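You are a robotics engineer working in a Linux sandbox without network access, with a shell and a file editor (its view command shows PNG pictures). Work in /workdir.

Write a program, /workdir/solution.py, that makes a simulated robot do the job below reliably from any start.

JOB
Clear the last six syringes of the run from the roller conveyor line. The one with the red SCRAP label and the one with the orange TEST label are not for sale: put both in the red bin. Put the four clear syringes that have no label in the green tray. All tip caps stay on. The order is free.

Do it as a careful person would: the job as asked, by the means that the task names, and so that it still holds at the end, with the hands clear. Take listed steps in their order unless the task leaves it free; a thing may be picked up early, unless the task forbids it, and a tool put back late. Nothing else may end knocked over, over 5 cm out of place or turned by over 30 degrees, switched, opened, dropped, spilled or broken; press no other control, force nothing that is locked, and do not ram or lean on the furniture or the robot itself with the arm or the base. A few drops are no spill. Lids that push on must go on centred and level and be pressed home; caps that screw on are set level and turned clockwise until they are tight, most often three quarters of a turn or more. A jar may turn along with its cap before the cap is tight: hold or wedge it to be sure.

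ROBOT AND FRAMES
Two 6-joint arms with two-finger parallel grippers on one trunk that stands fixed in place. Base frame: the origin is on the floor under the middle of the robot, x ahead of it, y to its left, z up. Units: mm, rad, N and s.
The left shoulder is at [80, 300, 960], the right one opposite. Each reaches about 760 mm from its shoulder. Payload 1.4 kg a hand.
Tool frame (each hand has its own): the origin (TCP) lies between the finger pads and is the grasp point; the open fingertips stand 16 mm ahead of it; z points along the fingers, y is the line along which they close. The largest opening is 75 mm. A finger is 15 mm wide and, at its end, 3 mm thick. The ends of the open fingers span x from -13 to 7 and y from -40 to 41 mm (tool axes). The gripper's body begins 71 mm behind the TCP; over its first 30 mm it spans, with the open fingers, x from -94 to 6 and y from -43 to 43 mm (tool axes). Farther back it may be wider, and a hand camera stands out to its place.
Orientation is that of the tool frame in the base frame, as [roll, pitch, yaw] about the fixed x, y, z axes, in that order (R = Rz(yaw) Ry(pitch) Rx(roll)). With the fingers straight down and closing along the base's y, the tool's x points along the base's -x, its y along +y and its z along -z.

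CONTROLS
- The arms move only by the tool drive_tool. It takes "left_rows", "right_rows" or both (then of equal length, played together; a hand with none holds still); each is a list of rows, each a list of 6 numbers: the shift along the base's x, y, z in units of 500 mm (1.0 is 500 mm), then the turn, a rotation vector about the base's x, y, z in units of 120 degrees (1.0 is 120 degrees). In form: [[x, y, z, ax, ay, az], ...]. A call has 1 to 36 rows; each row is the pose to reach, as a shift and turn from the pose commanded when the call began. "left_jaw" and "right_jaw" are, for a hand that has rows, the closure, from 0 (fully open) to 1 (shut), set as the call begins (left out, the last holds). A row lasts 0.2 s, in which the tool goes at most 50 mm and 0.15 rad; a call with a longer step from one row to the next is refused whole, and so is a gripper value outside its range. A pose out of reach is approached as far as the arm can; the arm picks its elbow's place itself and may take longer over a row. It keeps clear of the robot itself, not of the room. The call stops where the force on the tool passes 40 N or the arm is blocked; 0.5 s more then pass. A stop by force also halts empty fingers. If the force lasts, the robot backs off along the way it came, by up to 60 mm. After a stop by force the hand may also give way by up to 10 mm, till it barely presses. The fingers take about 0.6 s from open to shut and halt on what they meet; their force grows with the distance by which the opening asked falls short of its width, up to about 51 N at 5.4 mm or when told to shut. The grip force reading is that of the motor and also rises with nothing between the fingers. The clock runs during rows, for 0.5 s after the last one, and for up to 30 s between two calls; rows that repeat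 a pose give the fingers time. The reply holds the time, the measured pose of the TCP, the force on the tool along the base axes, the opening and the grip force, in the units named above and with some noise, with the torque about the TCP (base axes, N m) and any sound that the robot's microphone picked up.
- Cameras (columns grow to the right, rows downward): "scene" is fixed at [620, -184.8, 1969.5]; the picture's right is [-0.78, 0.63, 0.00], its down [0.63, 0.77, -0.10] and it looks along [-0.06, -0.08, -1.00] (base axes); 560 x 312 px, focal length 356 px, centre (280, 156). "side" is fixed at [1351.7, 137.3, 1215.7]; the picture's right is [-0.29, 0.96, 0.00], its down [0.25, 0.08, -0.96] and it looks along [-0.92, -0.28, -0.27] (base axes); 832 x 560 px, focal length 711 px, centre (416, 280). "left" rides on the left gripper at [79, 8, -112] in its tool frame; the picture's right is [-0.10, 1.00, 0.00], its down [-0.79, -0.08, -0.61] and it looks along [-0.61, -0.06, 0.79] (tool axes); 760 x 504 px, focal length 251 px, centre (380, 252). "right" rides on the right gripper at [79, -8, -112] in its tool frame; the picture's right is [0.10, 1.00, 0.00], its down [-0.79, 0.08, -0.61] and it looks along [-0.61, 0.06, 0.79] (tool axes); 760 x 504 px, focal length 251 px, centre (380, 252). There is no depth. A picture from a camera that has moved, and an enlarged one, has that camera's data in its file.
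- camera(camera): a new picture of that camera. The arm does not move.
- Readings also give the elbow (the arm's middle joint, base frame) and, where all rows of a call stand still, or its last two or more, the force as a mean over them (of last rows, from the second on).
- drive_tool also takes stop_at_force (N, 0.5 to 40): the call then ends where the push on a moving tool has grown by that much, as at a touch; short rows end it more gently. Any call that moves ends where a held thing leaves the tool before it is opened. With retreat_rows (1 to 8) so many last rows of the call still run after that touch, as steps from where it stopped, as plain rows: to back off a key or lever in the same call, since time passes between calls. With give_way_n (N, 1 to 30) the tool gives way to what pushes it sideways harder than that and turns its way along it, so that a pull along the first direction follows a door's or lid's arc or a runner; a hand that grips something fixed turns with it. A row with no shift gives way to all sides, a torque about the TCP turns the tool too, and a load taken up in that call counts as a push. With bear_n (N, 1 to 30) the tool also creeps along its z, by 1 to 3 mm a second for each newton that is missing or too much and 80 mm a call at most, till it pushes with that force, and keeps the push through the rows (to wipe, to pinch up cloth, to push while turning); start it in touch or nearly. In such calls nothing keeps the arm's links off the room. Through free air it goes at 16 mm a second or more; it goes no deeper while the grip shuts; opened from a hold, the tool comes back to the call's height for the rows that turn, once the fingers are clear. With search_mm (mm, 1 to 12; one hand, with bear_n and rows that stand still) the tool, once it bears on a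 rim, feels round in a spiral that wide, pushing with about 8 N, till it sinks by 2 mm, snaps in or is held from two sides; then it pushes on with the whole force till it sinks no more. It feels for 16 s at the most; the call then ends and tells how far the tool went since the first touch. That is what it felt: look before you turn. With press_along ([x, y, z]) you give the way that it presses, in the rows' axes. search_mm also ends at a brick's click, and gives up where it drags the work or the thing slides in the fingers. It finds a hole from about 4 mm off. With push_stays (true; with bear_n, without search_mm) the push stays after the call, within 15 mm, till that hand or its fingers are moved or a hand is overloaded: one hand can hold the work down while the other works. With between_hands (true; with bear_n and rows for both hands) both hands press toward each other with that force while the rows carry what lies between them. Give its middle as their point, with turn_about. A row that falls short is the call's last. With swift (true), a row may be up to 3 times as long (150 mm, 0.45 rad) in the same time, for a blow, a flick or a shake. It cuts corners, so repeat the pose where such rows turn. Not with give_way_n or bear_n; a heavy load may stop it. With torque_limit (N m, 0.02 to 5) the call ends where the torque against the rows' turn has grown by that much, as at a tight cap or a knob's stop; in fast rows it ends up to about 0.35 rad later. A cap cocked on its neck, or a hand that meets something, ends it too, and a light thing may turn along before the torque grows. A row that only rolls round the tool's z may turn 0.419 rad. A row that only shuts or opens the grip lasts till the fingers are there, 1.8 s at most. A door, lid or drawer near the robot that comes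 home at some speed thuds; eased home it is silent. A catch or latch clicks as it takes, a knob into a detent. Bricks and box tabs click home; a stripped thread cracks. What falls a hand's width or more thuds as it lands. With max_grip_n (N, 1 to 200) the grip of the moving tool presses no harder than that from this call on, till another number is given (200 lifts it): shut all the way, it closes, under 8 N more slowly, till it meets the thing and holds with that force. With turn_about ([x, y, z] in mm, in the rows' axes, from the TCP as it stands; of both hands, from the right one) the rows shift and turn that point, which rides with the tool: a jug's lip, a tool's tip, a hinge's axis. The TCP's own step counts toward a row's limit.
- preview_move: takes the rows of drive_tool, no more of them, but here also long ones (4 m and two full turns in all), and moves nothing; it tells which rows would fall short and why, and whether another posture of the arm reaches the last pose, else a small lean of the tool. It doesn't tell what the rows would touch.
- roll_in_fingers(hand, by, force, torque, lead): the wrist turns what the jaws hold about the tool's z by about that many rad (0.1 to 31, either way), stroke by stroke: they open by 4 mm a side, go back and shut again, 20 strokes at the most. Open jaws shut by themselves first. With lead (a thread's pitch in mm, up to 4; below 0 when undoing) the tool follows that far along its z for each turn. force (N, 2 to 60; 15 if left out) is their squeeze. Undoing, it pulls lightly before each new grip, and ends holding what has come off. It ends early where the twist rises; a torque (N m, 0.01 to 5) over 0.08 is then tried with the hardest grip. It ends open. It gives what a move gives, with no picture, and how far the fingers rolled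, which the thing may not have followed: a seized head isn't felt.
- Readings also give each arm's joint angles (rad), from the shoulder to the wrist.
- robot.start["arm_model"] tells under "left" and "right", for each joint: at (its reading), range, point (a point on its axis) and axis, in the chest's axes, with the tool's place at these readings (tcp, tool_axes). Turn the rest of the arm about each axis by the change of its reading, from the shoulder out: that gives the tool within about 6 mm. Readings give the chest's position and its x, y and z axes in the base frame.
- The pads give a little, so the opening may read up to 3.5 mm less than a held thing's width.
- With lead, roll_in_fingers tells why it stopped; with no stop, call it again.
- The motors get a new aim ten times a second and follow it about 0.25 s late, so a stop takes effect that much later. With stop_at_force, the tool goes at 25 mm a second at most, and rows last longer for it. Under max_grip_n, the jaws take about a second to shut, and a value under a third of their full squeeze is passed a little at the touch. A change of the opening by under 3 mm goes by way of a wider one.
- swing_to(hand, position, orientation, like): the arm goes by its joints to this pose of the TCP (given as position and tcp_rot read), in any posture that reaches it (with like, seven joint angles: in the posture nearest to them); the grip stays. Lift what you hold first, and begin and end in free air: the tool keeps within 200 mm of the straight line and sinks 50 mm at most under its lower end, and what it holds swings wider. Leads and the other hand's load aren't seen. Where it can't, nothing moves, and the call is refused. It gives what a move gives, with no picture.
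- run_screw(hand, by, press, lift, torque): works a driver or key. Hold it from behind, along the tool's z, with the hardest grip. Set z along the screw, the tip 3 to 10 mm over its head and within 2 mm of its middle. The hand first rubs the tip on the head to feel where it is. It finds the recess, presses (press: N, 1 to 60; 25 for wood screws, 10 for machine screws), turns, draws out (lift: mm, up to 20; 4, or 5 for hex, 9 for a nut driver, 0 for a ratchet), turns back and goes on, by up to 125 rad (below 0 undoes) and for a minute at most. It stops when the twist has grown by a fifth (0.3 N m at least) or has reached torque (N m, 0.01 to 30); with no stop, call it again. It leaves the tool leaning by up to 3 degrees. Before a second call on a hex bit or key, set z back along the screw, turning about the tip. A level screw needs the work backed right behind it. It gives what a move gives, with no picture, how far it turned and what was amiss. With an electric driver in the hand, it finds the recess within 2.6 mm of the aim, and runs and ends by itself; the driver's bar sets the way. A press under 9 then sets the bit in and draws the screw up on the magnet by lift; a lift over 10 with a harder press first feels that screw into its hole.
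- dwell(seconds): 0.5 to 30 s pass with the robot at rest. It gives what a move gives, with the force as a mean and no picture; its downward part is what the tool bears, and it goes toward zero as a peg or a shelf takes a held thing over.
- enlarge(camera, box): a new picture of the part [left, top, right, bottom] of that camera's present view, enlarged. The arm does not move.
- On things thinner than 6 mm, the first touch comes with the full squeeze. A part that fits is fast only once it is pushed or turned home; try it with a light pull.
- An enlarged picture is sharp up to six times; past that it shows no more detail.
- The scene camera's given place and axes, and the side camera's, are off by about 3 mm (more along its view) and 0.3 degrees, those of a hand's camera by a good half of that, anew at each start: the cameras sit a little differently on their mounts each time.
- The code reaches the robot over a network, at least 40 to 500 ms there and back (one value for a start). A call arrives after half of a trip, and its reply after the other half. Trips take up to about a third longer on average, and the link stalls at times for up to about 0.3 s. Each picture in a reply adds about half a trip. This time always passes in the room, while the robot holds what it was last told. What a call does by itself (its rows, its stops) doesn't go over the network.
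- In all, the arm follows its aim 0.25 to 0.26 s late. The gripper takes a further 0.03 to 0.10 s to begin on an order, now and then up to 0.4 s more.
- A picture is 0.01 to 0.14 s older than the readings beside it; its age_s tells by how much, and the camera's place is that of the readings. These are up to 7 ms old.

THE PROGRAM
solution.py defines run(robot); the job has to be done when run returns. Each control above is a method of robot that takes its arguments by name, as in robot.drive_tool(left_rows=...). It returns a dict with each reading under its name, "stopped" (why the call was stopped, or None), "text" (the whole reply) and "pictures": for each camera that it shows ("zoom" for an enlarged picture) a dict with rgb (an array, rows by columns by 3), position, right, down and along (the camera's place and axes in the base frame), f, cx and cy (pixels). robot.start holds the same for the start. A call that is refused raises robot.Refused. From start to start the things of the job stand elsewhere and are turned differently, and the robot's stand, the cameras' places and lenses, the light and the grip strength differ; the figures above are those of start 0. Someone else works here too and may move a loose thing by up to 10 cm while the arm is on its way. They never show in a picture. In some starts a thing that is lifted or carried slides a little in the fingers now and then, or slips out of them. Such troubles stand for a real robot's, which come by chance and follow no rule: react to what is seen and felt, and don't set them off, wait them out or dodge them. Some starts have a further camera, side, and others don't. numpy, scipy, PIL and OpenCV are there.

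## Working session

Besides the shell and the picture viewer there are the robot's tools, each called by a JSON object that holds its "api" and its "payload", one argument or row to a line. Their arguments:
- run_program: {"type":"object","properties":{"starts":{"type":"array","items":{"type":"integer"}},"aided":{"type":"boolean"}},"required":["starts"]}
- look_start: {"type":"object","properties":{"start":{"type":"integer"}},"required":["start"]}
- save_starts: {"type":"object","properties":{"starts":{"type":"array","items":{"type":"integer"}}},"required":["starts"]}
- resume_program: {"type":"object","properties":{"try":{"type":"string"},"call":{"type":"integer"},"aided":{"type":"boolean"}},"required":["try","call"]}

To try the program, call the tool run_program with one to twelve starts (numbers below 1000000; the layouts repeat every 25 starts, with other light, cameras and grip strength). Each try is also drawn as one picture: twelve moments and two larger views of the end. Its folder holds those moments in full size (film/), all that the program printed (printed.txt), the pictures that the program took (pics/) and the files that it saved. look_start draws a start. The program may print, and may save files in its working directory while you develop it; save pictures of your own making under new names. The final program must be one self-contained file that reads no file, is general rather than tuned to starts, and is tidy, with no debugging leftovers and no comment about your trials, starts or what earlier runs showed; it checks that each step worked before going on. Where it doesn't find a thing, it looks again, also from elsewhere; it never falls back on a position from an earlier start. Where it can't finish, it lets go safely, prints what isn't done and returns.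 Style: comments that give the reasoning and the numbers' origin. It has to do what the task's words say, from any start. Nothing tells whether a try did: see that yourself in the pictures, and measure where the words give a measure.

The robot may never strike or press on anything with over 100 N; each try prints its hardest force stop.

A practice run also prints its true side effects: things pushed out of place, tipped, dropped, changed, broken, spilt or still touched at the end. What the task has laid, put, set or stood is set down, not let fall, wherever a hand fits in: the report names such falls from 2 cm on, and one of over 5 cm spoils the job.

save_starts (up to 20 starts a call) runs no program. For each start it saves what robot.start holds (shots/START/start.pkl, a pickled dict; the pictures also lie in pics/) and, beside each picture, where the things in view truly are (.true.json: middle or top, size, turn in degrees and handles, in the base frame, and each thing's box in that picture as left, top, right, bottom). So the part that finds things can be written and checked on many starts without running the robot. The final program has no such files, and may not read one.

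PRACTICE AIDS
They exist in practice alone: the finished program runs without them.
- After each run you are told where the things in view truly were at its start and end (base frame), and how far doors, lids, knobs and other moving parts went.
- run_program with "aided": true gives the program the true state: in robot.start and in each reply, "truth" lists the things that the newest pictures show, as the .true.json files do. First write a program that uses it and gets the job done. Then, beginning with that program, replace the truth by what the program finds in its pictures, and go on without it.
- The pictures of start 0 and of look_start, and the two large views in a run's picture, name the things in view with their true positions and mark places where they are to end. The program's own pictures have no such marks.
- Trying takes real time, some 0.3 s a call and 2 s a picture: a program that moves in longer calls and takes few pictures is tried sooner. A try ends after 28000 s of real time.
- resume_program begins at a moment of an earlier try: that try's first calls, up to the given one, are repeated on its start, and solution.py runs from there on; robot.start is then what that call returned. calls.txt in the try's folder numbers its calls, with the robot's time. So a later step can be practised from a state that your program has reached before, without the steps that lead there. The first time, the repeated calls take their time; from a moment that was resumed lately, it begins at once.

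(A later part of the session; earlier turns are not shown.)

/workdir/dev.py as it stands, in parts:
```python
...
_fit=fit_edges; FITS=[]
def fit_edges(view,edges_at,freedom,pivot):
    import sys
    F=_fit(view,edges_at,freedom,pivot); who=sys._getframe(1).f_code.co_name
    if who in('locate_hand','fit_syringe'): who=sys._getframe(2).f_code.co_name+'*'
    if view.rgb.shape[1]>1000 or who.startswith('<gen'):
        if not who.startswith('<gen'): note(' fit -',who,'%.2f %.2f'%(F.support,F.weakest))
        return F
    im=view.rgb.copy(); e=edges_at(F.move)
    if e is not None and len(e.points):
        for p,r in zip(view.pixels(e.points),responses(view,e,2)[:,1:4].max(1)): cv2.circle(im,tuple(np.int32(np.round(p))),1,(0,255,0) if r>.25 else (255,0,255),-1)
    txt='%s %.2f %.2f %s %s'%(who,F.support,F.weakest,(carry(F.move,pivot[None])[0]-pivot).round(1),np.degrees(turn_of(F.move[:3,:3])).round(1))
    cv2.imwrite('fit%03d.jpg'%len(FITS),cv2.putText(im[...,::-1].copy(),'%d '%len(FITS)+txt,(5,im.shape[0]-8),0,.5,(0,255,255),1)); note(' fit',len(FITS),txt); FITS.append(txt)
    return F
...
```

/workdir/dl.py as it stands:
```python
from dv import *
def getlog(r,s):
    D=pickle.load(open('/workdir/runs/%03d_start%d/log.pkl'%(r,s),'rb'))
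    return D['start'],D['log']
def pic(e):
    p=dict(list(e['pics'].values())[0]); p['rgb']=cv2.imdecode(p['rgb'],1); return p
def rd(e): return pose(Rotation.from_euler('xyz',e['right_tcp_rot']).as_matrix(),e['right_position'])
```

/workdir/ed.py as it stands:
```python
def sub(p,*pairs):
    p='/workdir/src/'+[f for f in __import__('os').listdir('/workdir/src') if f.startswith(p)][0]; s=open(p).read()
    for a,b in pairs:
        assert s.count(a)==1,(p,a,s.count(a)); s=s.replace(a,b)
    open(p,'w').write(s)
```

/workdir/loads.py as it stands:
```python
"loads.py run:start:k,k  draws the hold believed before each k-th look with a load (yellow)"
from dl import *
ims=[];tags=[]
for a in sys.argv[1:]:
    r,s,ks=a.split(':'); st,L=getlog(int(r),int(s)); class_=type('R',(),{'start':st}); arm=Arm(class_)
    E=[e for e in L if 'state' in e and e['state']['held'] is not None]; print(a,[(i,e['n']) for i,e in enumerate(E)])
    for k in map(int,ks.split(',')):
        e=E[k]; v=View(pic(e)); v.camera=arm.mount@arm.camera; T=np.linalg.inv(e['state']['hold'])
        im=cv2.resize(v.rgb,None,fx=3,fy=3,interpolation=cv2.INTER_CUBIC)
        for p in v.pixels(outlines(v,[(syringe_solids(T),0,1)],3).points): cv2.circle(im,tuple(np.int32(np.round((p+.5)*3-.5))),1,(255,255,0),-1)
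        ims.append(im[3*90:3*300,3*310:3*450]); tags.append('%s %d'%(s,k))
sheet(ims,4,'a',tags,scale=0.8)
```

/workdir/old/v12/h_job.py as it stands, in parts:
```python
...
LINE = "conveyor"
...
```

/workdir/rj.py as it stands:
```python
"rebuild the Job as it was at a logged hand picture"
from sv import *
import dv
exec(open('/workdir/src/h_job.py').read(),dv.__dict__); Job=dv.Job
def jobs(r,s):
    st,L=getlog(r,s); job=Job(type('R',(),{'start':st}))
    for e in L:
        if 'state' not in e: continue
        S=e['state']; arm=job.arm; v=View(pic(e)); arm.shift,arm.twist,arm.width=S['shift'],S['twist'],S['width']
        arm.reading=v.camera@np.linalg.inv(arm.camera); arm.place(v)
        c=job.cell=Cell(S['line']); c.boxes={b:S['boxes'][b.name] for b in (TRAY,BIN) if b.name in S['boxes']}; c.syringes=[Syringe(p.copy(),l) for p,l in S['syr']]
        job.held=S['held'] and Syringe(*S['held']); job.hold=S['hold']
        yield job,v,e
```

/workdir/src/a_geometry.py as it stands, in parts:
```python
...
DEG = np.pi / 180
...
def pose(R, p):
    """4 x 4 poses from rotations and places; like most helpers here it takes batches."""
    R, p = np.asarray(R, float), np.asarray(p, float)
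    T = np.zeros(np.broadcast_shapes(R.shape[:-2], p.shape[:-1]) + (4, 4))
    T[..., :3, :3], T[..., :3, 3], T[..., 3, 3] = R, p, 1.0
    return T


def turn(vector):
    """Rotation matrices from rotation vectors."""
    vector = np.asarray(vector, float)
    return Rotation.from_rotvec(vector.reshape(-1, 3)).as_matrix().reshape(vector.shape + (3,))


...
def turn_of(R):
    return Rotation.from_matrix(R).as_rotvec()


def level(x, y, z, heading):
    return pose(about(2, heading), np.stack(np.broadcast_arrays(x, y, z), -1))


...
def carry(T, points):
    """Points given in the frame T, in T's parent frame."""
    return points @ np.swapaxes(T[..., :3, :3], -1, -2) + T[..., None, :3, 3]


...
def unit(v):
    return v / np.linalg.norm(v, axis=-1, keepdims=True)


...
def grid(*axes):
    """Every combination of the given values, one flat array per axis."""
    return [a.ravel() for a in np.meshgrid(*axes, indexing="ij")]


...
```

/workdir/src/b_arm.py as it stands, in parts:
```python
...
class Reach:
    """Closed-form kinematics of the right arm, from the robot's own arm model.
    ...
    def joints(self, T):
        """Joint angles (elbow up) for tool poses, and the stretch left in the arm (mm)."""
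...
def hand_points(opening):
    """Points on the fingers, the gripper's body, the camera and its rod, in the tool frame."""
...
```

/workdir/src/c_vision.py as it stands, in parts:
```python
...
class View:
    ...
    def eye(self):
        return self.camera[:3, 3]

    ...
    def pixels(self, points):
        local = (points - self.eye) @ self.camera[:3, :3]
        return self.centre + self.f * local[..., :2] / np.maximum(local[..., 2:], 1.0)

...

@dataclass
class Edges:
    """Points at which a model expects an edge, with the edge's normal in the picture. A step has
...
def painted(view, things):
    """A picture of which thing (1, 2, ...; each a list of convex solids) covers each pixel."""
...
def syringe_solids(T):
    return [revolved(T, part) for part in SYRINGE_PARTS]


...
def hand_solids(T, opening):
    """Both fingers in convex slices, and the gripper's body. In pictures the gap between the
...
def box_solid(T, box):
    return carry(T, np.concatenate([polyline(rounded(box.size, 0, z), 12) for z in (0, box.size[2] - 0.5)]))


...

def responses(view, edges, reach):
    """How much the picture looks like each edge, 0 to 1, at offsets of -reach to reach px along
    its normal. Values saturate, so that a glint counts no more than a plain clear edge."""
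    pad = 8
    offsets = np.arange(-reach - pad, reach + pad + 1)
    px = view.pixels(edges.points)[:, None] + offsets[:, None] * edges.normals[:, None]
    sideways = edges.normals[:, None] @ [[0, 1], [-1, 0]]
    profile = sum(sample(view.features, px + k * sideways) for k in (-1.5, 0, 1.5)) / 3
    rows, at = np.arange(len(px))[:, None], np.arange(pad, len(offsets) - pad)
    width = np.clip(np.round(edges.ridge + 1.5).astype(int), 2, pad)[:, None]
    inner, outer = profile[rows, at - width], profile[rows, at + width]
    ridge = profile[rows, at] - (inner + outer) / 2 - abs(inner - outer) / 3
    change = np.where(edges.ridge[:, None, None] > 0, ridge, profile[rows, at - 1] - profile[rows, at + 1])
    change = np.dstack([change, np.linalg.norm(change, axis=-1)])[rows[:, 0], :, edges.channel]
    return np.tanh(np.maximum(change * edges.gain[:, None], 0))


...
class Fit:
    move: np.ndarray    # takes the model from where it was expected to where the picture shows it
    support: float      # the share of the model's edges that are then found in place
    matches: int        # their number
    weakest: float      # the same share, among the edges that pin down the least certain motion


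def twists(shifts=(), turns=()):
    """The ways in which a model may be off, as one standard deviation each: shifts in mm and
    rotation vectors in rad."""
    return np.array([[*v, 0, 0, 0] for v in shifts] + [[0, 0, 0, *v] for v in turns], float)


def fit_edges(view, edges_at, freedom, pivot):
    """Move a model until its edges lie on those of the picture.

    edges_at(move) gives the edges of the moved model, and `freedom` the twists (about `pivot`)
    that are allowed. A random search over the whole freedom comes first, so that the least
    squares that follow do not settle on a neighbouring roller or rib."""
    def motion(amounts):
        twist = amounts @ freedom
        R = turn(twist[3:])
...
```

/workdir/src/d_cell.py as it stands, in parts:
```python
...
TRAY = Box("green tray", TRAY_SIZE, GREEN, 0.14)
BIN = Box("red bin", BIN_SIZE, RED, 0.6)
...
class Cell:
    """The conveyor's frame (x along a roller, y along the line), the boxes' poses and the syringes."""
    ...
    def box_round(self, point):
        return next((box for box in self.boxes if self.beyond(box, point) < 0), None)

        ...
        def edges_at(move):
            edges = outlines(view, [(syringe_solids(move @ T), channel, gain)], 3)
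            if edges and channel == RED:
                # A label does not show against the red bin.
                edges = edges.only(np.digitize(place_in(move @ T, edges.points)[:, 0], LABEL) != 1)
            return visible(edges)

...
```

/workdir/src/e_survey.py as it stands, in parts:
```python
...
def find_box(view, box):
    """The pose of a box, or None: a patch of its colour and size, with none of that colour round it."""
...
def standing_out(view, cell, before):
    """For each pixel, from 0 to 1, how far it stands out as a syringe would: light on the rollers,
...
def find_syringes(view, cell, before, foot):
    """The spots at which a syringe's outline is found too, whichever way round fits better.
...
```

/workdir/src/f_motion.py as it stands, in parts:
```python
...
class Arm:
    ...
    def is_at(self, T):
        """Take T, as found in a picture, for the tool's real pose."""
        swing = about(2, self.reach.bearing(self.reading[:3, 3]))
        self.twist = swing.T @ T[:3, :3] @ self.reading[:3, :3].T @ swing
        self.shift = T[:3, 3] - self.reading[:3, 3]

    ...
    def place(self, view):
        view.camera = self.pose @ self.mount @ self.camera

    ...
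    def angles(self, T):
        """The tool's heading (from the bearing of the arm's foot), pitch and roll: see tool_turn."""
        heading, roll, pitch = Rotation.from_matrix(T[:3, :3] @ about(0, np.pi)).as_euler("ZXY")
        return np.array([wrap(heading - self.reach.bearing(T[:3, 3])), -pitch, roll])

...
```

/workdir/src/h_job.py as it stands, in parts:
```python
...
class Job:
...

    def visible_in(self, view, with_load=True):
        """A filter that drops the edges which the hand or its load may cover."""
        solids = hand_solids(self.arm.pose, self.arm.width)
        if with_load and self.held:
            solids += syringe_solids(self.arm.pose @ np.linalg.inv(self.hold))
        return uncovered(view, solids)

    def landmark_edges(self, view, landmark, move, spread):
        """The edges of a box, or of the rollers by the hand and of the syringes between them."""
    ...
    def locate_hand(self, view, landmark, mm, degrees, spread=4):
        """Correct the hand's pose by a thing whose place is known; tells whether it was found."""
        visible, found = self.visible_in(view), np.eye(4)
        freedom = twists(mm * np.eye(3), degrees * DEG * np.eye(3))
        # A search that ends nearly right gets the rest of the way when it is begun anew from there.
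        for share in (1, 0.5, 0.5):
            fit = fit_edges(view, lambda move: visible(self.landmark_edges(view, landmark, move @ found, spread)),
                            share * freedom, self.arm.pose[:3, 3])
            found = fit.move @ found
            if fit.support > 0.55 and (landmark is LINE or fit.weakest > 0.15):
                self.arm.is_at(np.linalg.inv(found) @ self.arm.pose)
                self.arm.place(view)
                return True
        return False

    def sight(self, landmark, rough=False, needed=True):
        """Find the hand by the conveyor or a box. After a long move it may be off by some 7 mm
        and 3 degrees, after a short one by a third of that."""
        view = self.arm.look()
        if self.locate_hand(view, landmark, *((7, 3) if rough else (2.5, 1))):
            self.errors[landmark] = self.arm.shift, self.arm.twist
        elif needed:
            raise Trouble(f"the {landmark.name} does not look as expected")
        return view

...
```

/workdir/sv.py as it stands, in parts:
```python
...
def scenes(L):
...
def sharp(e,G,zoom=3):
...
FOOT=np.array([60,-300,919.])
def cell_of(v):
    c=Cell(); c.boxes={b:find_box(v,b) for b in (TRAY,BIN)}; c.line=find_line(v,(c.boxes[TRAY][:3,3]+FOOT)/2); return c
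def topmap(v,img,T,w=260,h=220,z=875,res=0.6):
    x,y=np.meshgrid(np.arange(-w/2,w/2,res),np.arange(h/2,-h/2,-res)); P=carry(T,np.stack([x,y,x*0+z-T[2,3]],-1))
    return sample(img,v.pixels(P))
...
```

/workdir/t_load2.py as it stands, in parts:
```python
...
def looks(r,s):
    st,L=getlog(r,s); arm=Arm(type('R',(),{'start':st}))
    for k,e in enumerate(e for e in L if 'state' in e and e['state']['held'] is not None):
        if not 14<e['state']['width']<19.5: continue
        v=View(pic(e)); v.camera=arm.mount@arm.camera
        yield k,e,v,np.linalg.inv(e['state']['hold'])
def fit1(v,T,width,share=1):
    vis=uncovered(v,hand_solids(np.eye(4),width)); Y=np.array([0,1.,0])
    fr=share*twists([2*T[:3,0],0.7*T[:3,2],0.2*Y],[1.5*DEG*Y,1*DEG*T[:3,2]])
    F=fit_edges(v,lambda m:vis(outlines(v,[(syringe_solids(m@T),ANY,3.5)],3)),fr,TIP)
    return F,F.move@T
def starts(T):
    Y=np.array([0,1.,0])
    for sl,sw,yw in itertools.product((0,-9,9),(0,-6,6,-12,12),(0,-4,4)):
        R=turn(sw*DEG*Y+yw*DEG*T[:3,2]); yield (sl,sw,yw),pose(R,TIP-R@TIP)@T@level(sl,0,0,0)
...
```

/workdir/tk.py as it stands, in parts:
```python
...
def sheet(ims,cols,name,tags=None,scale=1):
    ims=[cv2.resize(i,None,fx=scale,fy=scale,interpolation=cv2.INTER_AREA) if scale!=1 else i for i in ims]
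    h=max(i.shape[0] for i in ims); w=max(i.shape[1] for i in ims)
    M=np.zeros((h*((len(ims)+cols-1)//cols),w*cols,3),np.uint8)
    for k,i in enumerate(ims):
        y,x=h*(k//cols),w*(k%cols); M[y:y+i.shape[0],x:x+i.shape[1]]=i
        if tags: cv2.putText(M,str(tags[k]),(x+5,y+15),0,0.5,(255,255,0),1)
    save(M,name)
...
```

View /workdir/view/a.png

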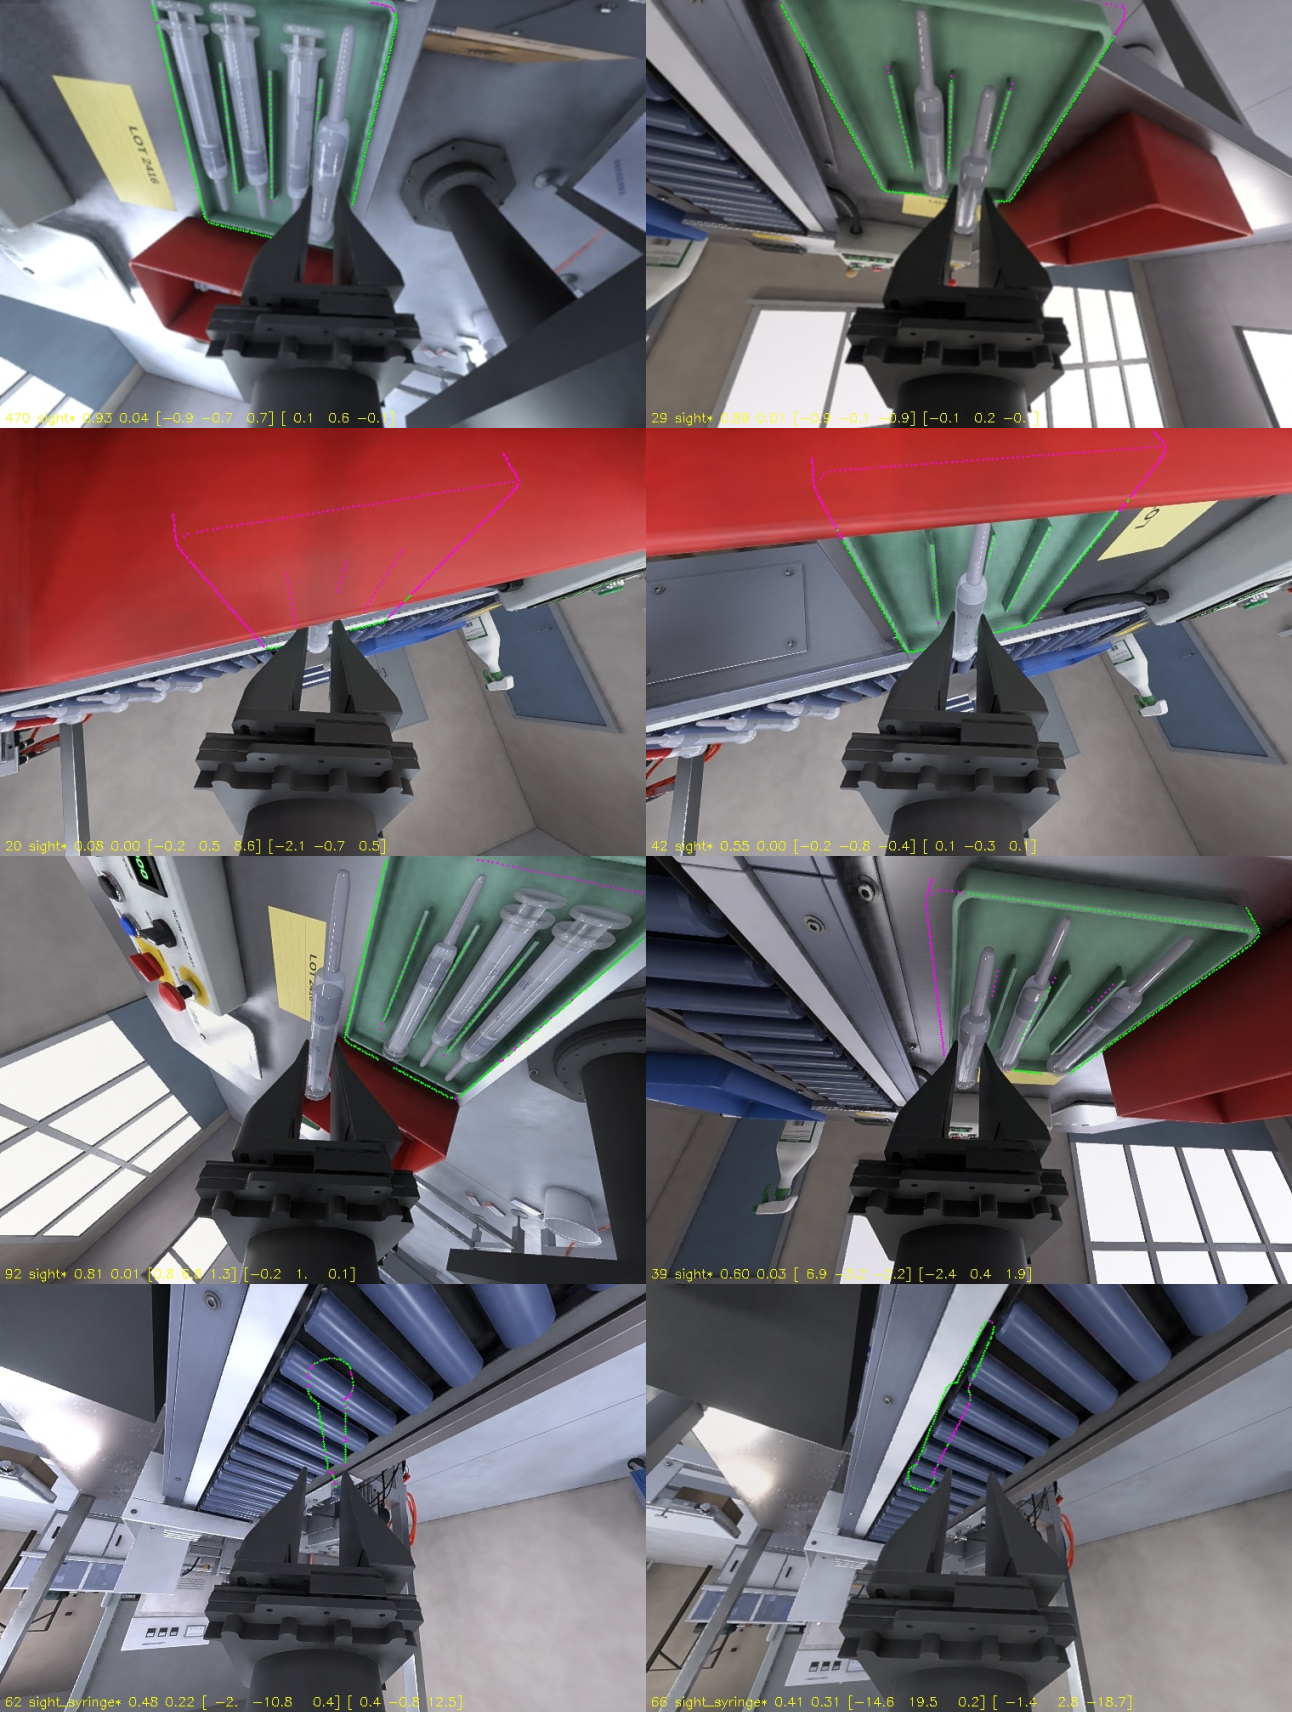

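```bash
cd /workdir; for s in 64 65; do echo == $s; grep -B14 -m1 -e '--- .* 901' runs/017_start$s/notes.txt | grep -e spot -e survey -e '---' | cut -c1-80; done; grep -n ' load ' runs/017_start56/notes.txt | awk '{print NR-1, $0}' | awk '$5<0.78'| cut -c1-90;  grep -n ' load ' runs/017_start57/notes.txt | awk '{print NR-1, $0}' | awk '$5<0.78'| cut -c1-90; python loads.py 17:56:3,4,6,7,12,13 17:57:3,4 > /dev/null
```

```text
== 64
266.6 spot [ 606. -313.  874.] -175 0.80 0.96 0.76 L0.00
266.6 spot [ 616. -409.  874.] -175 0.78 0.96 0.86 L0.00
266.6 spot [ 613. -376.  874.] -175 0.77 0.93 0.84 L0.00
266.6 spot [ 610. -347.  874.] -175 0.75 0.95 0.83 L0.00
266.6 spot [ 127. -516.  902.] -175 0.62 0.35 0.10 L0.00
266.6 spot [ 649. -144.  873.] -90 0.59 0.74 0.62 L0.57
266.6 spot [  64. -574.  903.] -145 0.56 0.74 0.47 L0.00
266.6 spot [ 617. -149.  874.] 90 0.55 0.89 0.67 L0.56
266.6 spot [ 259. -478.  902.] -145 0.45 0.56 0.42 L0.00
266.6 spot [ 324. -323.  870.] -155 0.39 0.39 0.19 L0.00
266.6 spot [ 345. -277.  871.] -160 0.37 0.35 0.22 L0.00
266.6 spot [ 176. -430.  900.] 115 0.34 0.64 0.30 L0.00
266.6 survey 6 [(610.0, -360.0, 5), (608.0, -143.0, 90)]
266.6 --- [  64. -575.  901.] False 18.0
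== 65
322.0 spot [ 568. -319.  874.] -165 0.80 0.97 0.80 L0.00
322.0 spot [ 575. -352.  874.] -165 0.80 0.97 0.89 L0.00
322.0 spot [ 559. -289.  874.] -165 0.79 0.96 0.70 L0.00
322.0 spot [ 583. -384.  874.] -165 0.77 0.98 0.72 L0.00
322.0 spot [ 574. -128.  874.] 175 0.66 0.86 0.73 L0.59
322.0 spot [  73. -524.  903.] 20 0.62 0.60 0.46 L0.00
322.0 spot [ 570. -180.  874.] 175 0.60 0.92 0.85 L0.66
322.0 spot [ 328. -365.  871.] -150 0.55 0.39 0.32 L0.00
322.0 spot [ 216. -469.  903.] 30 0.51 0.45 0.30 L0.00
322.0 spot [ 281. -241.  871.] -55 0.44 0.44 0.19 L0.00
322.0 spot [  60. -426.  870.] -150 0.35 0.48 0.38 L0.00
322.0 survey 6 [(569.0, -337.0, 14), (567.0, -161.0, -6)]
322.0 --- [  73. -525.  901.] False 18.0
4 174: 89.1 load 0.50 0.61 [-7.  -0.5 -4. ] [-0.2 12.1 -1.4]
5 178: 95.4 load 0.77 0.77 [ 0.  -0.   0.1] [ 0.  -0.7 -0.2]
10 453:188.3 load 0.68 0.68 [-1.4  0.  -0.1] [-0.  -0.2  0.1]
11 457:194.7 load 0.76 0.76 [-0.1 -0.1 -0.6] [ 0.   0.8 -0.3]
13 594:246.8 load 0.62 0.65 [-4.9 -0.4 -3.1] [ 0.1 18.  -1.4]
14 718:281.0 load 0.71 0.71 [ 0.8 -0.   0.5] [-0.   0.5  0.1]
15 827:287.2 load 0.75 0.75 [0.1 0.  0.8] [ 0.  -0.9  0.2]
4 175: 73.3 load 0.74 0.76 [-7.9 -0.3 -2.4] [ 0.1 12.1 -1.3]
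14 387:192.9 load 0.73 0.73 [-2.3  0.2 -0.3] [ 0.  -0.5  0.7]
```

View /workdir/view/a.png

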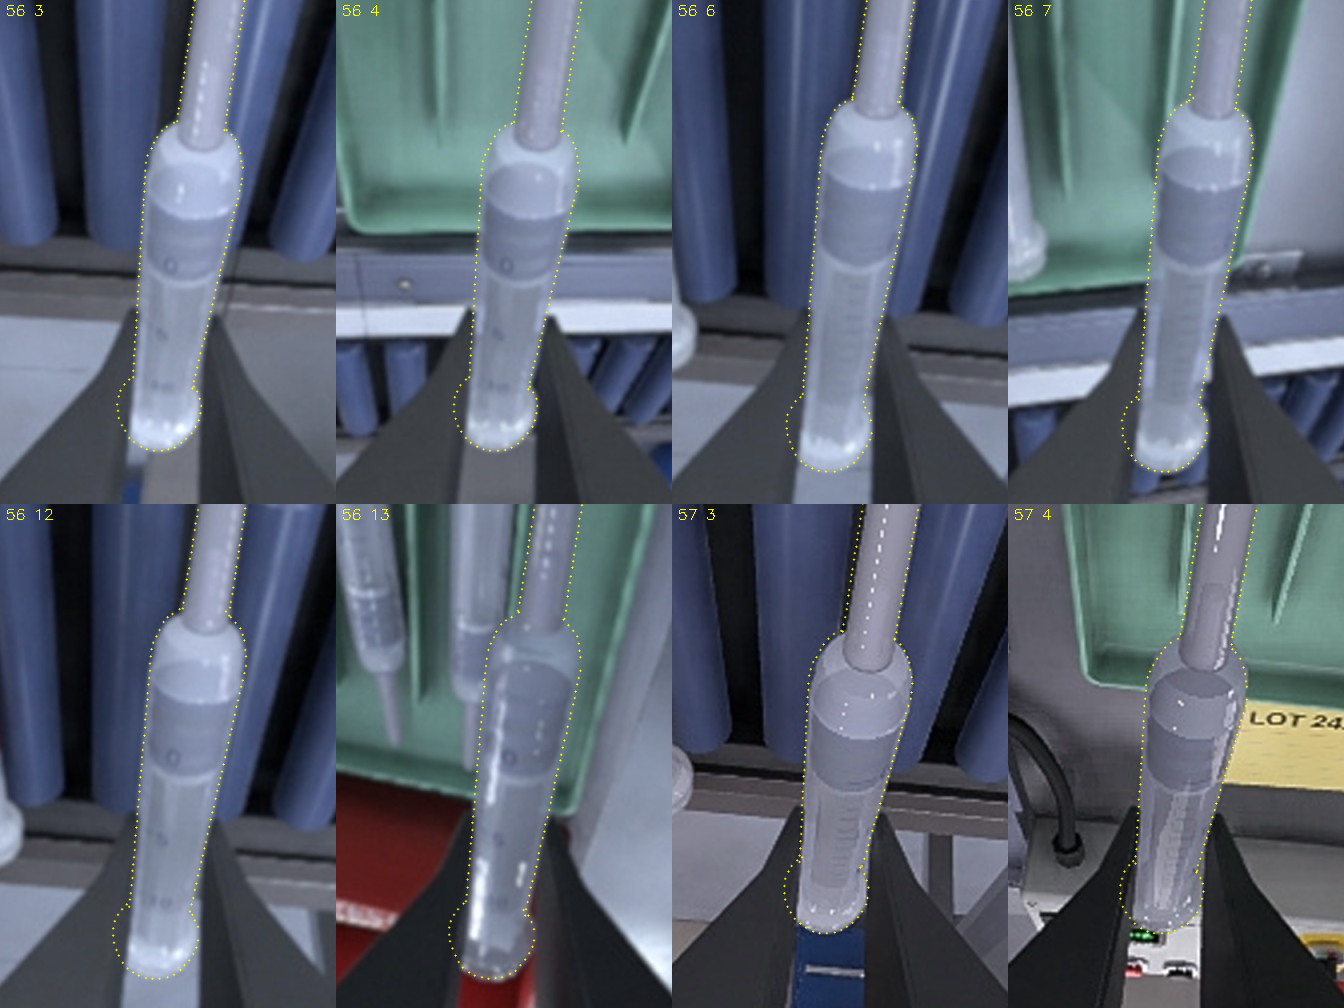

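```bash
cd /workdir; cat > t_load3.py <<'EOF'
from t_load2 import *
import dv, t_load2
DATA=[]
for r,ss in ((15,(100,113,51,52,53,54)),(17,(55,56,57,58,59,60,61,62,64,65,66,67))):
    for s in ss:
        for k,e,v,T in looks(r,s):
            if (s,k) in ((54,4),(54,5),(54,6),(54,7),(56,5),(56,14),(56,15),(56,16),(57,5),(56,8),(56,9)): continue
            DATA.append(((s,k),v,T,e['state']['width']))
src=open('src/c_vision.py').read(); i=src.index('def responses'); j=src.index('@dataclass\nclass Fit')
for name,reps in (('base',[]),
    ('green2.5',[('np.linalg.norm(change, axis=-1)','np.linalg.norm(change * [1, 1, 2.5, 1], axis=-1)')]),
    ('green4',[('np.linalg.norm(change, axis=-1)','np.linalg.norm(change * [1, 1, 4, 1], axis=-1)')]),
    ('green4 lum.7',[('np.linalg.norm(change, axis=-1)','np.linalg.norm(change * [.7, .7, 4, 1], axis=-1)')]),
    ('green3 red1.5',[('np.linalg.norm(change, axis=-1)','np.linalg.norm(change * [1, 1, 3, 1.5], axis=-1)')]),
    ):
    code=src[i:j]
    for a,b in reps: assert a in code; code=code.replace(a,b)
    exec(code,dv.__dict__)
    S=[(fit1(v,T,w)[0].support,key) for key,v,T,w in DATA]; S.sort()
    rnd=np.random.default_rng(0); W=[]
    for key,v,T,w in DATA[::3]:
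        st=list(starts(T)); W.append(fit1(v,st[rnd.integers(15,45)][1],w)[0].support)
    print(name,len(S),np.percentile([s for s,_ in S],[5,25,50]).round(2),[('%.2f'%s,k) for s,k in S[:7]],'wrong start',np.percentile(W,[10,50,90]).round(2))
EOF
python t_load3.py
```

```text
base 359 [0.79 0.89 0.94] [('0.07', (60, 9)), ('0.20', (60, 7)), ('0.21', (60, 5)), ('0.51', (56, 4)), ('0.53', (54, 3)), ('0.60', (56, 7)), ('0.63', (56, 13))] wrong start [0.4  0.65 0.93]
green2.5 359 [0.86 0.93 0.96] [('0.12', (60, 9)), ('0.19', (60, 5)), ('0.20', (60, 7)), ('0.58', (54, 3)), ('0.71', (56, 10)), ('0.79', (58, 9)), ('0.82', (67, 13))] wrong start [0.41 0.69 0.94]
green4 359 [0.88 0.94 0.97] [('0.20', (60, 9)), ('0.22', (60, 5)), ('0.23', (60, 7)), ('0.61', (54, 3)), ('0.81', (52, 7)), ('0.82', (58, 9)), ('0.84', (67, 1))] wrong start [0.44 0.7  0.93]
green4 lum.7 359 [0.86 0.93 0.96] [('0.19', (60, 5)), ('0.20', (60, 9)), ('0.23', (60, 7)), ('0.60', (54, 3)), ('0.70', (56, 10)), ('0.78', (67, 10)), ('0.79', (58, 9))] wrong start [0.41 0.67 0.92]
green3 red1.5 359 [0.86 0.94 0.97] [('0.12', (60, 9)), ('0.19', (60, 5)), ('0.20', (60, 7)), ('0.62', (54, 3)), ('0.80', (52, 7)), ('0.80', (56, 10)), ('0.80', (58, 9))] wrong start [0.43 0.68 0.95]
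```

```bash
cd /workdir; cp -r src old/v17; python - <<'EOF'
from ed import sub
s=open('src/c_vision.py').read()
i=s.index('def fit_edges')
s=s[:i]+'''def coarse_step(response, slope, random):
    """The motion that puts the most edges on strong responses, by a random search that narrows."""
    rows, reach, count = np.arange(len(slope)), response.shape[1] // 2, slope.shape[1]
    tries = random.normal(size=(3000, count))
    for blur in reach / np.array([7, 10, 14, 20, 28]):
        soft = cv2.GaussianBlur(np.pad(response, ((0, 0), (1, 1))), (int(3 * blur) * 2 + 3, 1), blur)
        soft -= soft.mean(1, keepdims=True)
        soft[:, [0, -1]] = 0
        score = soft[rows, np.clip(np.round(tries @ slope.T).astype(int) + reach + 1, 0, 2 * reach + 2)].mean(1)
        best = tries[np.argsort(-score * np.exp(-np.sum(tries ** 2, 1) / 80))[:30]]
        jitter = np.linalg.cholesky(np.linalg.inv(slope.T @ slope / len(rows) + blur ** 2 * np.eye(count)))
        scattered = np.repeat(best, 40, 0) + 0.5 * blur * random.normal(size=(1200, count)) @ jitter.T
        tries = np.concatenate([best, scattered])
    return tries[0]


def fine_step(response, slope, amounts, step):
    """Robust least squares from `step` on, held toward zero amounts; also which edges are in place."""
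    rows, reach = np.arange(len(slope)), response.shape[1] // 2
    offsets = np.arange(-reach, reach + 1)
    for window in (3.0, 2.0, 1.5, 1.5):
        weight = response ** 3 * np.exp(-0.5 * ((offsets - (slope @ step)[:, None]) / window) ** 2)
        peak = np.clip(weight.argmax(1), 2, 2 * reach - 2)
        near = peak[:, None] + np.arange(-2, 3)
        local = np.take_along_axis(response, near, 1) ** 3 + 1e-9
        found = np.sum(local * offsets[near], 1) / local.sum(1)
        # Neighbouring edges share their errors, so each counts as if it were 2 px uncertain.
        trust = response[rows, peak] * np.exp(-0.5 * ((found - slope @ step) / window) ** 2) / 2.0 ** 2
        step = np.linalg.solve(slope.T @ (trust[:, None] * slope) + np.eye(len(step)),
                               slope.T @ (trust * found) - amounts)
    return step, (response[rows, peak] > 0.25) & (abs(found - slope @ step) < 1.5)


def fit_edges(view, edges_at, freedom, pivot, restarts=0):
    """Move a model until its edges lie on those of the picture.

    edges_at(move) gives the edges of the moved model, and `freedom` the twists (about `pivot`)
    that are allowed. A coarse search over the whole freedom comes first, so that the least squares
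    do not settle on a neighbouring roller or rib. A poor fit is begun anew from other poses."""
    random, ones = np.random.default_rng(0), np.eye(len(freedom))

    def motion(amounts):
        twist = amounts @ freedom
        R = turn(twist[3:])
        return pose(R, pivot + twist[:3] - R @ pivot)

    def fit_from(amounts):
        for is_first in (True, False, False):
            edges = edges_at(motion(amounts))
            if edges is None or len(edges.points) < 20:
                return Fit(np.eye(4), 0.0, 0.0)
            # By how many pixels each edge moves along its normal, for each twist.
            moved = np.array([view.pixels(carry(motion(0.01 * one), edges.points)) for one in ones])
            slope = np.sum((moved - view.pixels(edges.points)) * edges.normals, -1).T / 0.01
            reach = int(np.clip(2.5 * np.percentile(np.linalg.norm(slope, axis=1), 92) + 6, 8, 60))
            response = responses(view, edges, reach if is_first else 8)
            step = coarse_step(response, slope, random) if is_first else np.zeros(len(ones))
            step, in_place = fine_step(response, slope, amounts, step)
            amounts = amounts + step
        # A box that has slid lengthwise still matches along its sides; only its ends tell.
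        shares = eigh(*(part.T @ part + 4 * ones for part in (slope[in_place], slope)), eigvals_only=True)
        return Fit(motion(amounts), in_place.mean(), shares.min())

    best = fit_from(np.zeros(len(ones)))
    for _ in range(restarts):
        if best.support > 0.8 and best.weakest > 0.3:
            break
        best = max(best, fit_from(random.normal(size=len(ones))), key=lambda fit: fit.support + fit.weakest / 4)
    return best
'''
s=s.replace("    matches: int        # their number\n","")
s=s.replace("    change = np.dstack([change, np.linalg.norm(change, axis=-1)])[rows[:, 0], :, edges.channel]",
"    # The tray's green is pale, so it counts four times.\n    change = np.dstack([change, np.linalg.norm(change * [1, 1, 4, 1], axis=-1)])[rows[:, 0], :, edges.channel]")
open('src/c_vision.py','w').write(s)
s=open('src/h_job.py').read()
i=s.index("        visible, found = self.visible_in(view), np.eye(4)"); j=s.index("    def sight(self")
s=s[:i]+'''        visible = self.visible_in(view, with_bin=landmark is TRAY)
        fit = fit_edges(view, lambda move: visible(self.landmark_edges(view, landmark, move, spread)),
                        twists(mm * np.eye(3), degrees * DEG * np.eye(3)), self.arm.pose[:3, 3], restarts=16)
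        if fit.support < 0.55 or (landmark is not LINE and fit.weakest < 0.15):
            return False
        self.arm.is_at(np.linalg.inv(fit.move) @ self.arm.pose)
        self.arm.place(view)
        return True

'''+s[j:]
open('src/h_job.py','w').write(s)
sub('h',('''    def visible_in(self, view, with_load=True):
        """A filter that drops the edges which the hand or its load may cover."""
        solids = hand_solids(self.arm.pose, self.arm.width)
''','''    def visible_in(self, view, with_load=True, with_bin=False):
        """A filter that drops the edges which the hand, its load or the bin may cover."""
        solids = hand_solids(self.arm.pose, self.arm.width)
        if with_bin:
            solids.append(box_solid(self.cell.boxes[BIN], BIN))
'''))
EOF
sed -i 's/^def fit_edges(view,edges_at,freedom,pivot):/def fit_edges(view,edges_at,freedom,pivot,restarts=0):/; s/F=_fit(view,edges_at,freedom,pivot);/F=_fit(view,edges_at,freedom,pivot,restarts);/' dev.py
cat > t_conv.py <<'EOF'
from rj import *
R=[(17,56),(17,58),(17,60),(17,66),(15,100),(15,54),(16,25),(17,61)]
rnd=np.random.default_rng(1); F=[]; _f=dv.fit_edges
def spy(*a,**k): F.append(_f(*a,**k)); return F[-1]
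dv.fit_edges=spy; rows=[]; t=time.time()
for r,s in R:
    for job,v,e in jobs(r,s):
        if job.held and job.cell.complete:
            b=job.cell.box_round(job.arm.pose[:3,3])
            if not b: continue
            arm=job.arm; T00=arm.pose; ok=job.locate_hand(v,b,2.5,1); f=F[-1]
            if not ok or f.support<.8 or f.weakest<.3:
                ok2=job.locate_hand(v,b,7,3); print(s,e['state']['fit'],b.name,'fine %.2f %.2f rough %.2f %.2f'%(f.support,f.weakest,F[-1].support,F[-1].weakest),(arm.pose[:3,3]-T00[:3,3]).round(1))
            T0=arm.pose
            for i in range(2):
                arm.is_at(pose(turn(rnd.normal(size=3)*2.5*DEG)@T0[:3,:3],T0[:3,3]+5*rnd.normal(size=3))); arm.place(v)
                ok=job.locate_hand(v,b,7,3); T=np.linalg.inv(F[-1].move)@arm.pose if not ok else arm.pose
                rows.append((b is BIN,ok,np.linalg.norm(T[:3,3]-T0[:3,3]),np.linalg.norm(turn_of(T[:3,:3]@T0[:3,:3].T))/DEG,F[-1].support,F[-1].weakest))
rows=np.array(rows)
for isb in (0,1):
    x=rows[rows[:,0]==isb]; print('bin' if isb else 'tray',len(x),'accepted',x[:,1].mean().round(3),'err pct 50/90/98',np.percentile(x[x[:,1]>0,2],[50,90,98]).round(1),np.percentile(x[x[:,1]>0,3],[50,90,98]).round(1))
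print(time.time()-t)
EOF
python t_conv.py
```

```text
60 20 green tray fine 0.65 0.09 rough 0.71 0.19 [-5.1 -2.1 -9.4]
60 25 green tray fine 0.57 0.07 rough 0.62 0.03 [0. 0. 0.]
60 30 green tray fine 0.00 0.00 rough 0.00 0.00 [0. 0. 0.]
66 42 green tray fine 0.78 0.51 rough 0.95 0.45 [-7.3 -9.6  2. ]
66 47 green tray fine 0.77 0.48 rough 0.95 0.77 [-6.8 -9.8 -0.5]
tray 184 accepted 0.962 err pct 50/90/98 [0.7 2.9 7.7] [0.3 0.8 1.7]
bin 70 accepted 1.0 err pct 50/90/98 [0.3 2.4 3.8] [0.2 0.8 1.7]
25.410680055618286
```

```bash
cd /workdir; cat > t4.py <<'EOF'
from sv import *
ims=[]
for a in sys.argv[1:]:
    r,s,k=map(int,a.split(':')); st,L=getlog(r,s); S=list(scenes(L)); v0=sharp(*S[0]); c=cell_of(v0); c.syringes=list(find_syringes(v0,c,None,FOOT))
    before=(v0,[box_solid(T_, box) for box, T_ in c.boxes.items()]+[solid for s_ in c.syringes for solid in syringe_solids(s_.pose)])
    v=sharp(*S[k]); c2=Cell(c.line); c2.boxes={b:find_box(v,b) for b in (TRAY,BIN)}; T=level(400,-380,0,0)
    g=lambda im:cv2.cvtColor(np.uint8(np.clip(im,0,1)*255),cv2.COLOR_GRAY2RGB); o=dict(w=840,h=700,z=885,res=1.9)
    ims+=[topmap(v0,v0.rgb,T,**o),topmap(v,v.rgb,T,**o),g(topmap(v,standing_out(v,c2,before),T,**o))]
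sheet(ims,3,'a')
EOF
python t4.py 17:64:6 17:65:6 16:2:-1
```

```text
(no output)
```

View /workdir/view/a.png

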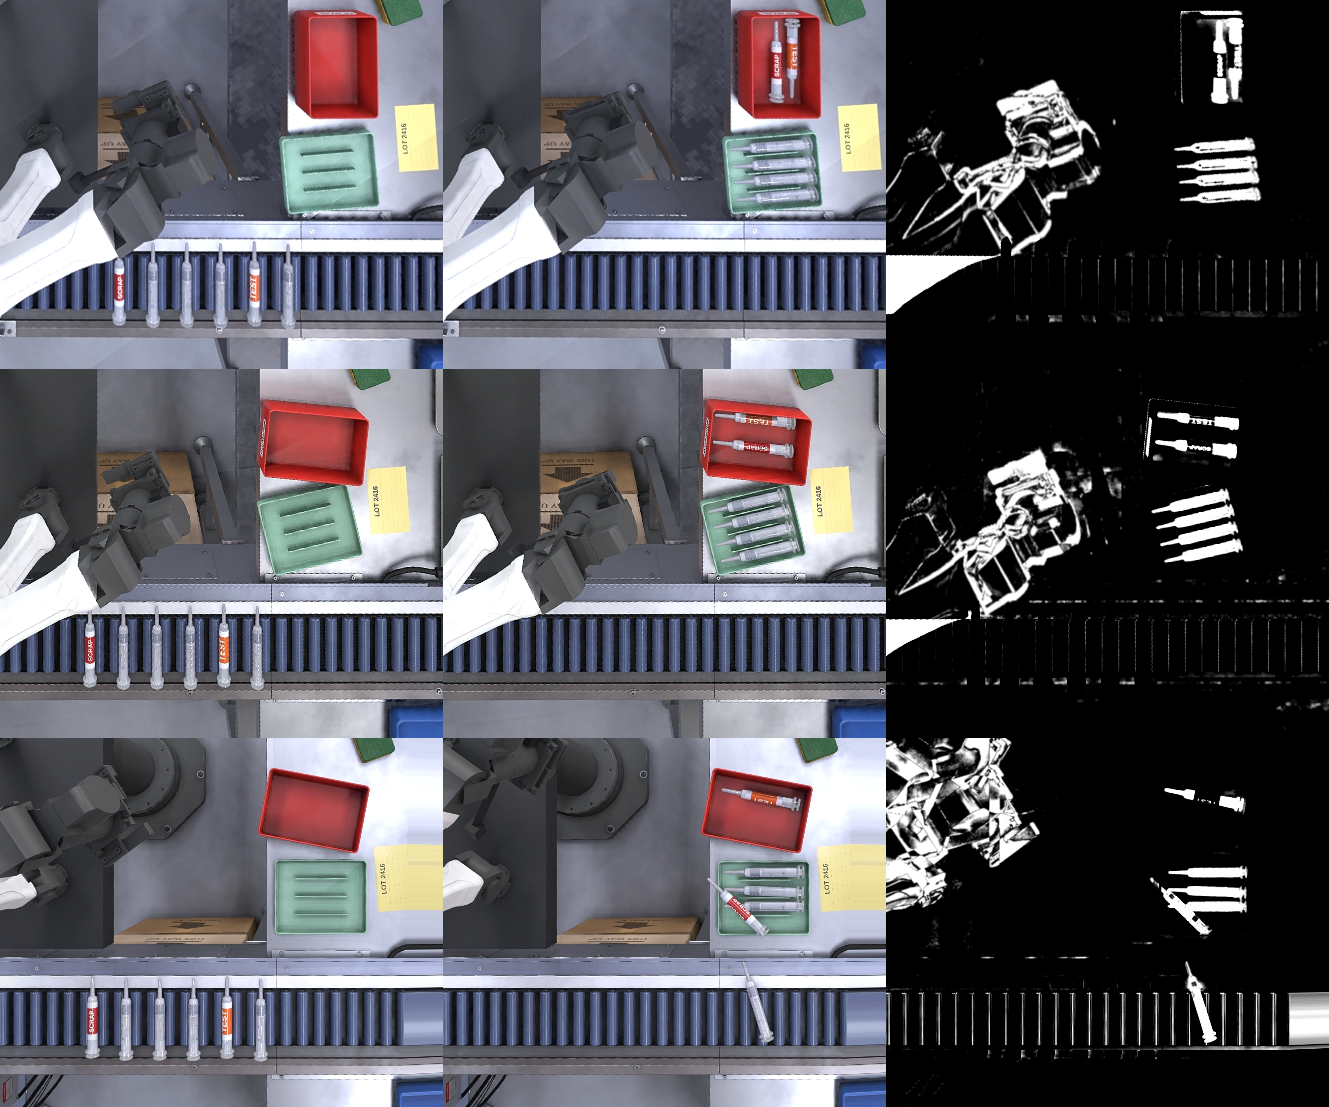

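```bash
cd /workdir; python - <<'EOF'
from ed import sub
sub('b',('''    def tool(self, q):
        """The tool's pose at these joint angles."""
        T = np.eye(4)
        for point, R in zip(self.point, turn(self.axis * (q - self.at)[:, None])):
            T = T @ pose(R, point - R @ point)
        return T @ self.home
''','''    def moves(self, q):
        """How each link has moved from the start at these joint angles."""
        turns = turn(self.axis * (q - self.at)[:, None])
        return list(itertools.accumulate(pose(turns, self.point - np.einsum("nij,nj->ni", turns, self.point)), np.matmul))

    def tool(self, q):
        return self.moves(q)[-1] @ self.home

    def solids(self, T):
        """The arm with its tool at T, as convex solids: the hand, and 55 mm round each link."""
        places = [carry(move, point[None]) for move, point in zip(self.moves(self.joints(T)[0]), self.point)]
        places.append(carry(T, np.array([[-40.0, 0.0, -90.0]])))
        ball = 55 * unit(np.transpose(grid(*[[-1, -0.4, 0.4, 1]] * 3)))
        return [np.concatenate([a + ball, b + ball]) for a, b in zip(places, places[1:])] + [carry(T, hand_points(75))]
'''))
EOF
cat > t5.py <<'EOF'
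from sv import *
ims=[]
for a in sys.argv[1:]:
    r,s,k=map(int,a.split(':')); st,L=getlog(r,s); S=list(scenes(L)); v=sharp(*S[k]); R=Reach(st)
    T=rd([e for e in L[:S[k][0]['n']] if e['name']=='drive_tool'][-1])
    m=painted(v,[R.solids(T)]); im=v.rgb.copy(); im[cv2.morphologyEx(m,cv2.MORPH_GRADIENT,np.ones((3,3)))>0]=(255,255,0)
    ims.append(topmap(v,im,level(300,-300,0,0),w=1100,h=800,z=885,res=2.4))
sheet(ims,3,'a')
EOF
python t5.py 17:64:6 17:65:6 16:2:-1 17:60:3 17:58:4 16:25:3
python - <<'EOF'
from dl import *
for r,s in [(17,x) for x in (55,56,57,58,59,60,61,62,64,65,66,67)]+[(15,100),(15,113),(16,25)]:
    st,L=getlog(r,s); p=st['pictures']['scene']; print(s,np.round(p['position']),round(p['f']),end='; ')
EOF
```

```text
55 [ 604. -202. 1969.] 396; 56 [ 636.  -23. 1940.] 394; 57 [ 690. -146. 1926.] 402; 58 [ 529.  -73. 1982.] 402; 59 [ 643. -428. 1955.] 340; 60 [ 306. -109. 1994.] 429; 61 [ 407. -501. 2333.] 390; 62 [ 280. -176. 1992.] 429; 64 [ 154.  126. 1930.] 282; 65 [ 242.  280. 2268.] 429; 66 [ 620. -136. 1954.] 412; 67 [ 733.  -61. 2294.] 429; 100 [ 320.  117. 1923.] 367; 113 [ 456. -337. 1973.] 309; 25 [ 576. -177. 1976.] 337; 
```

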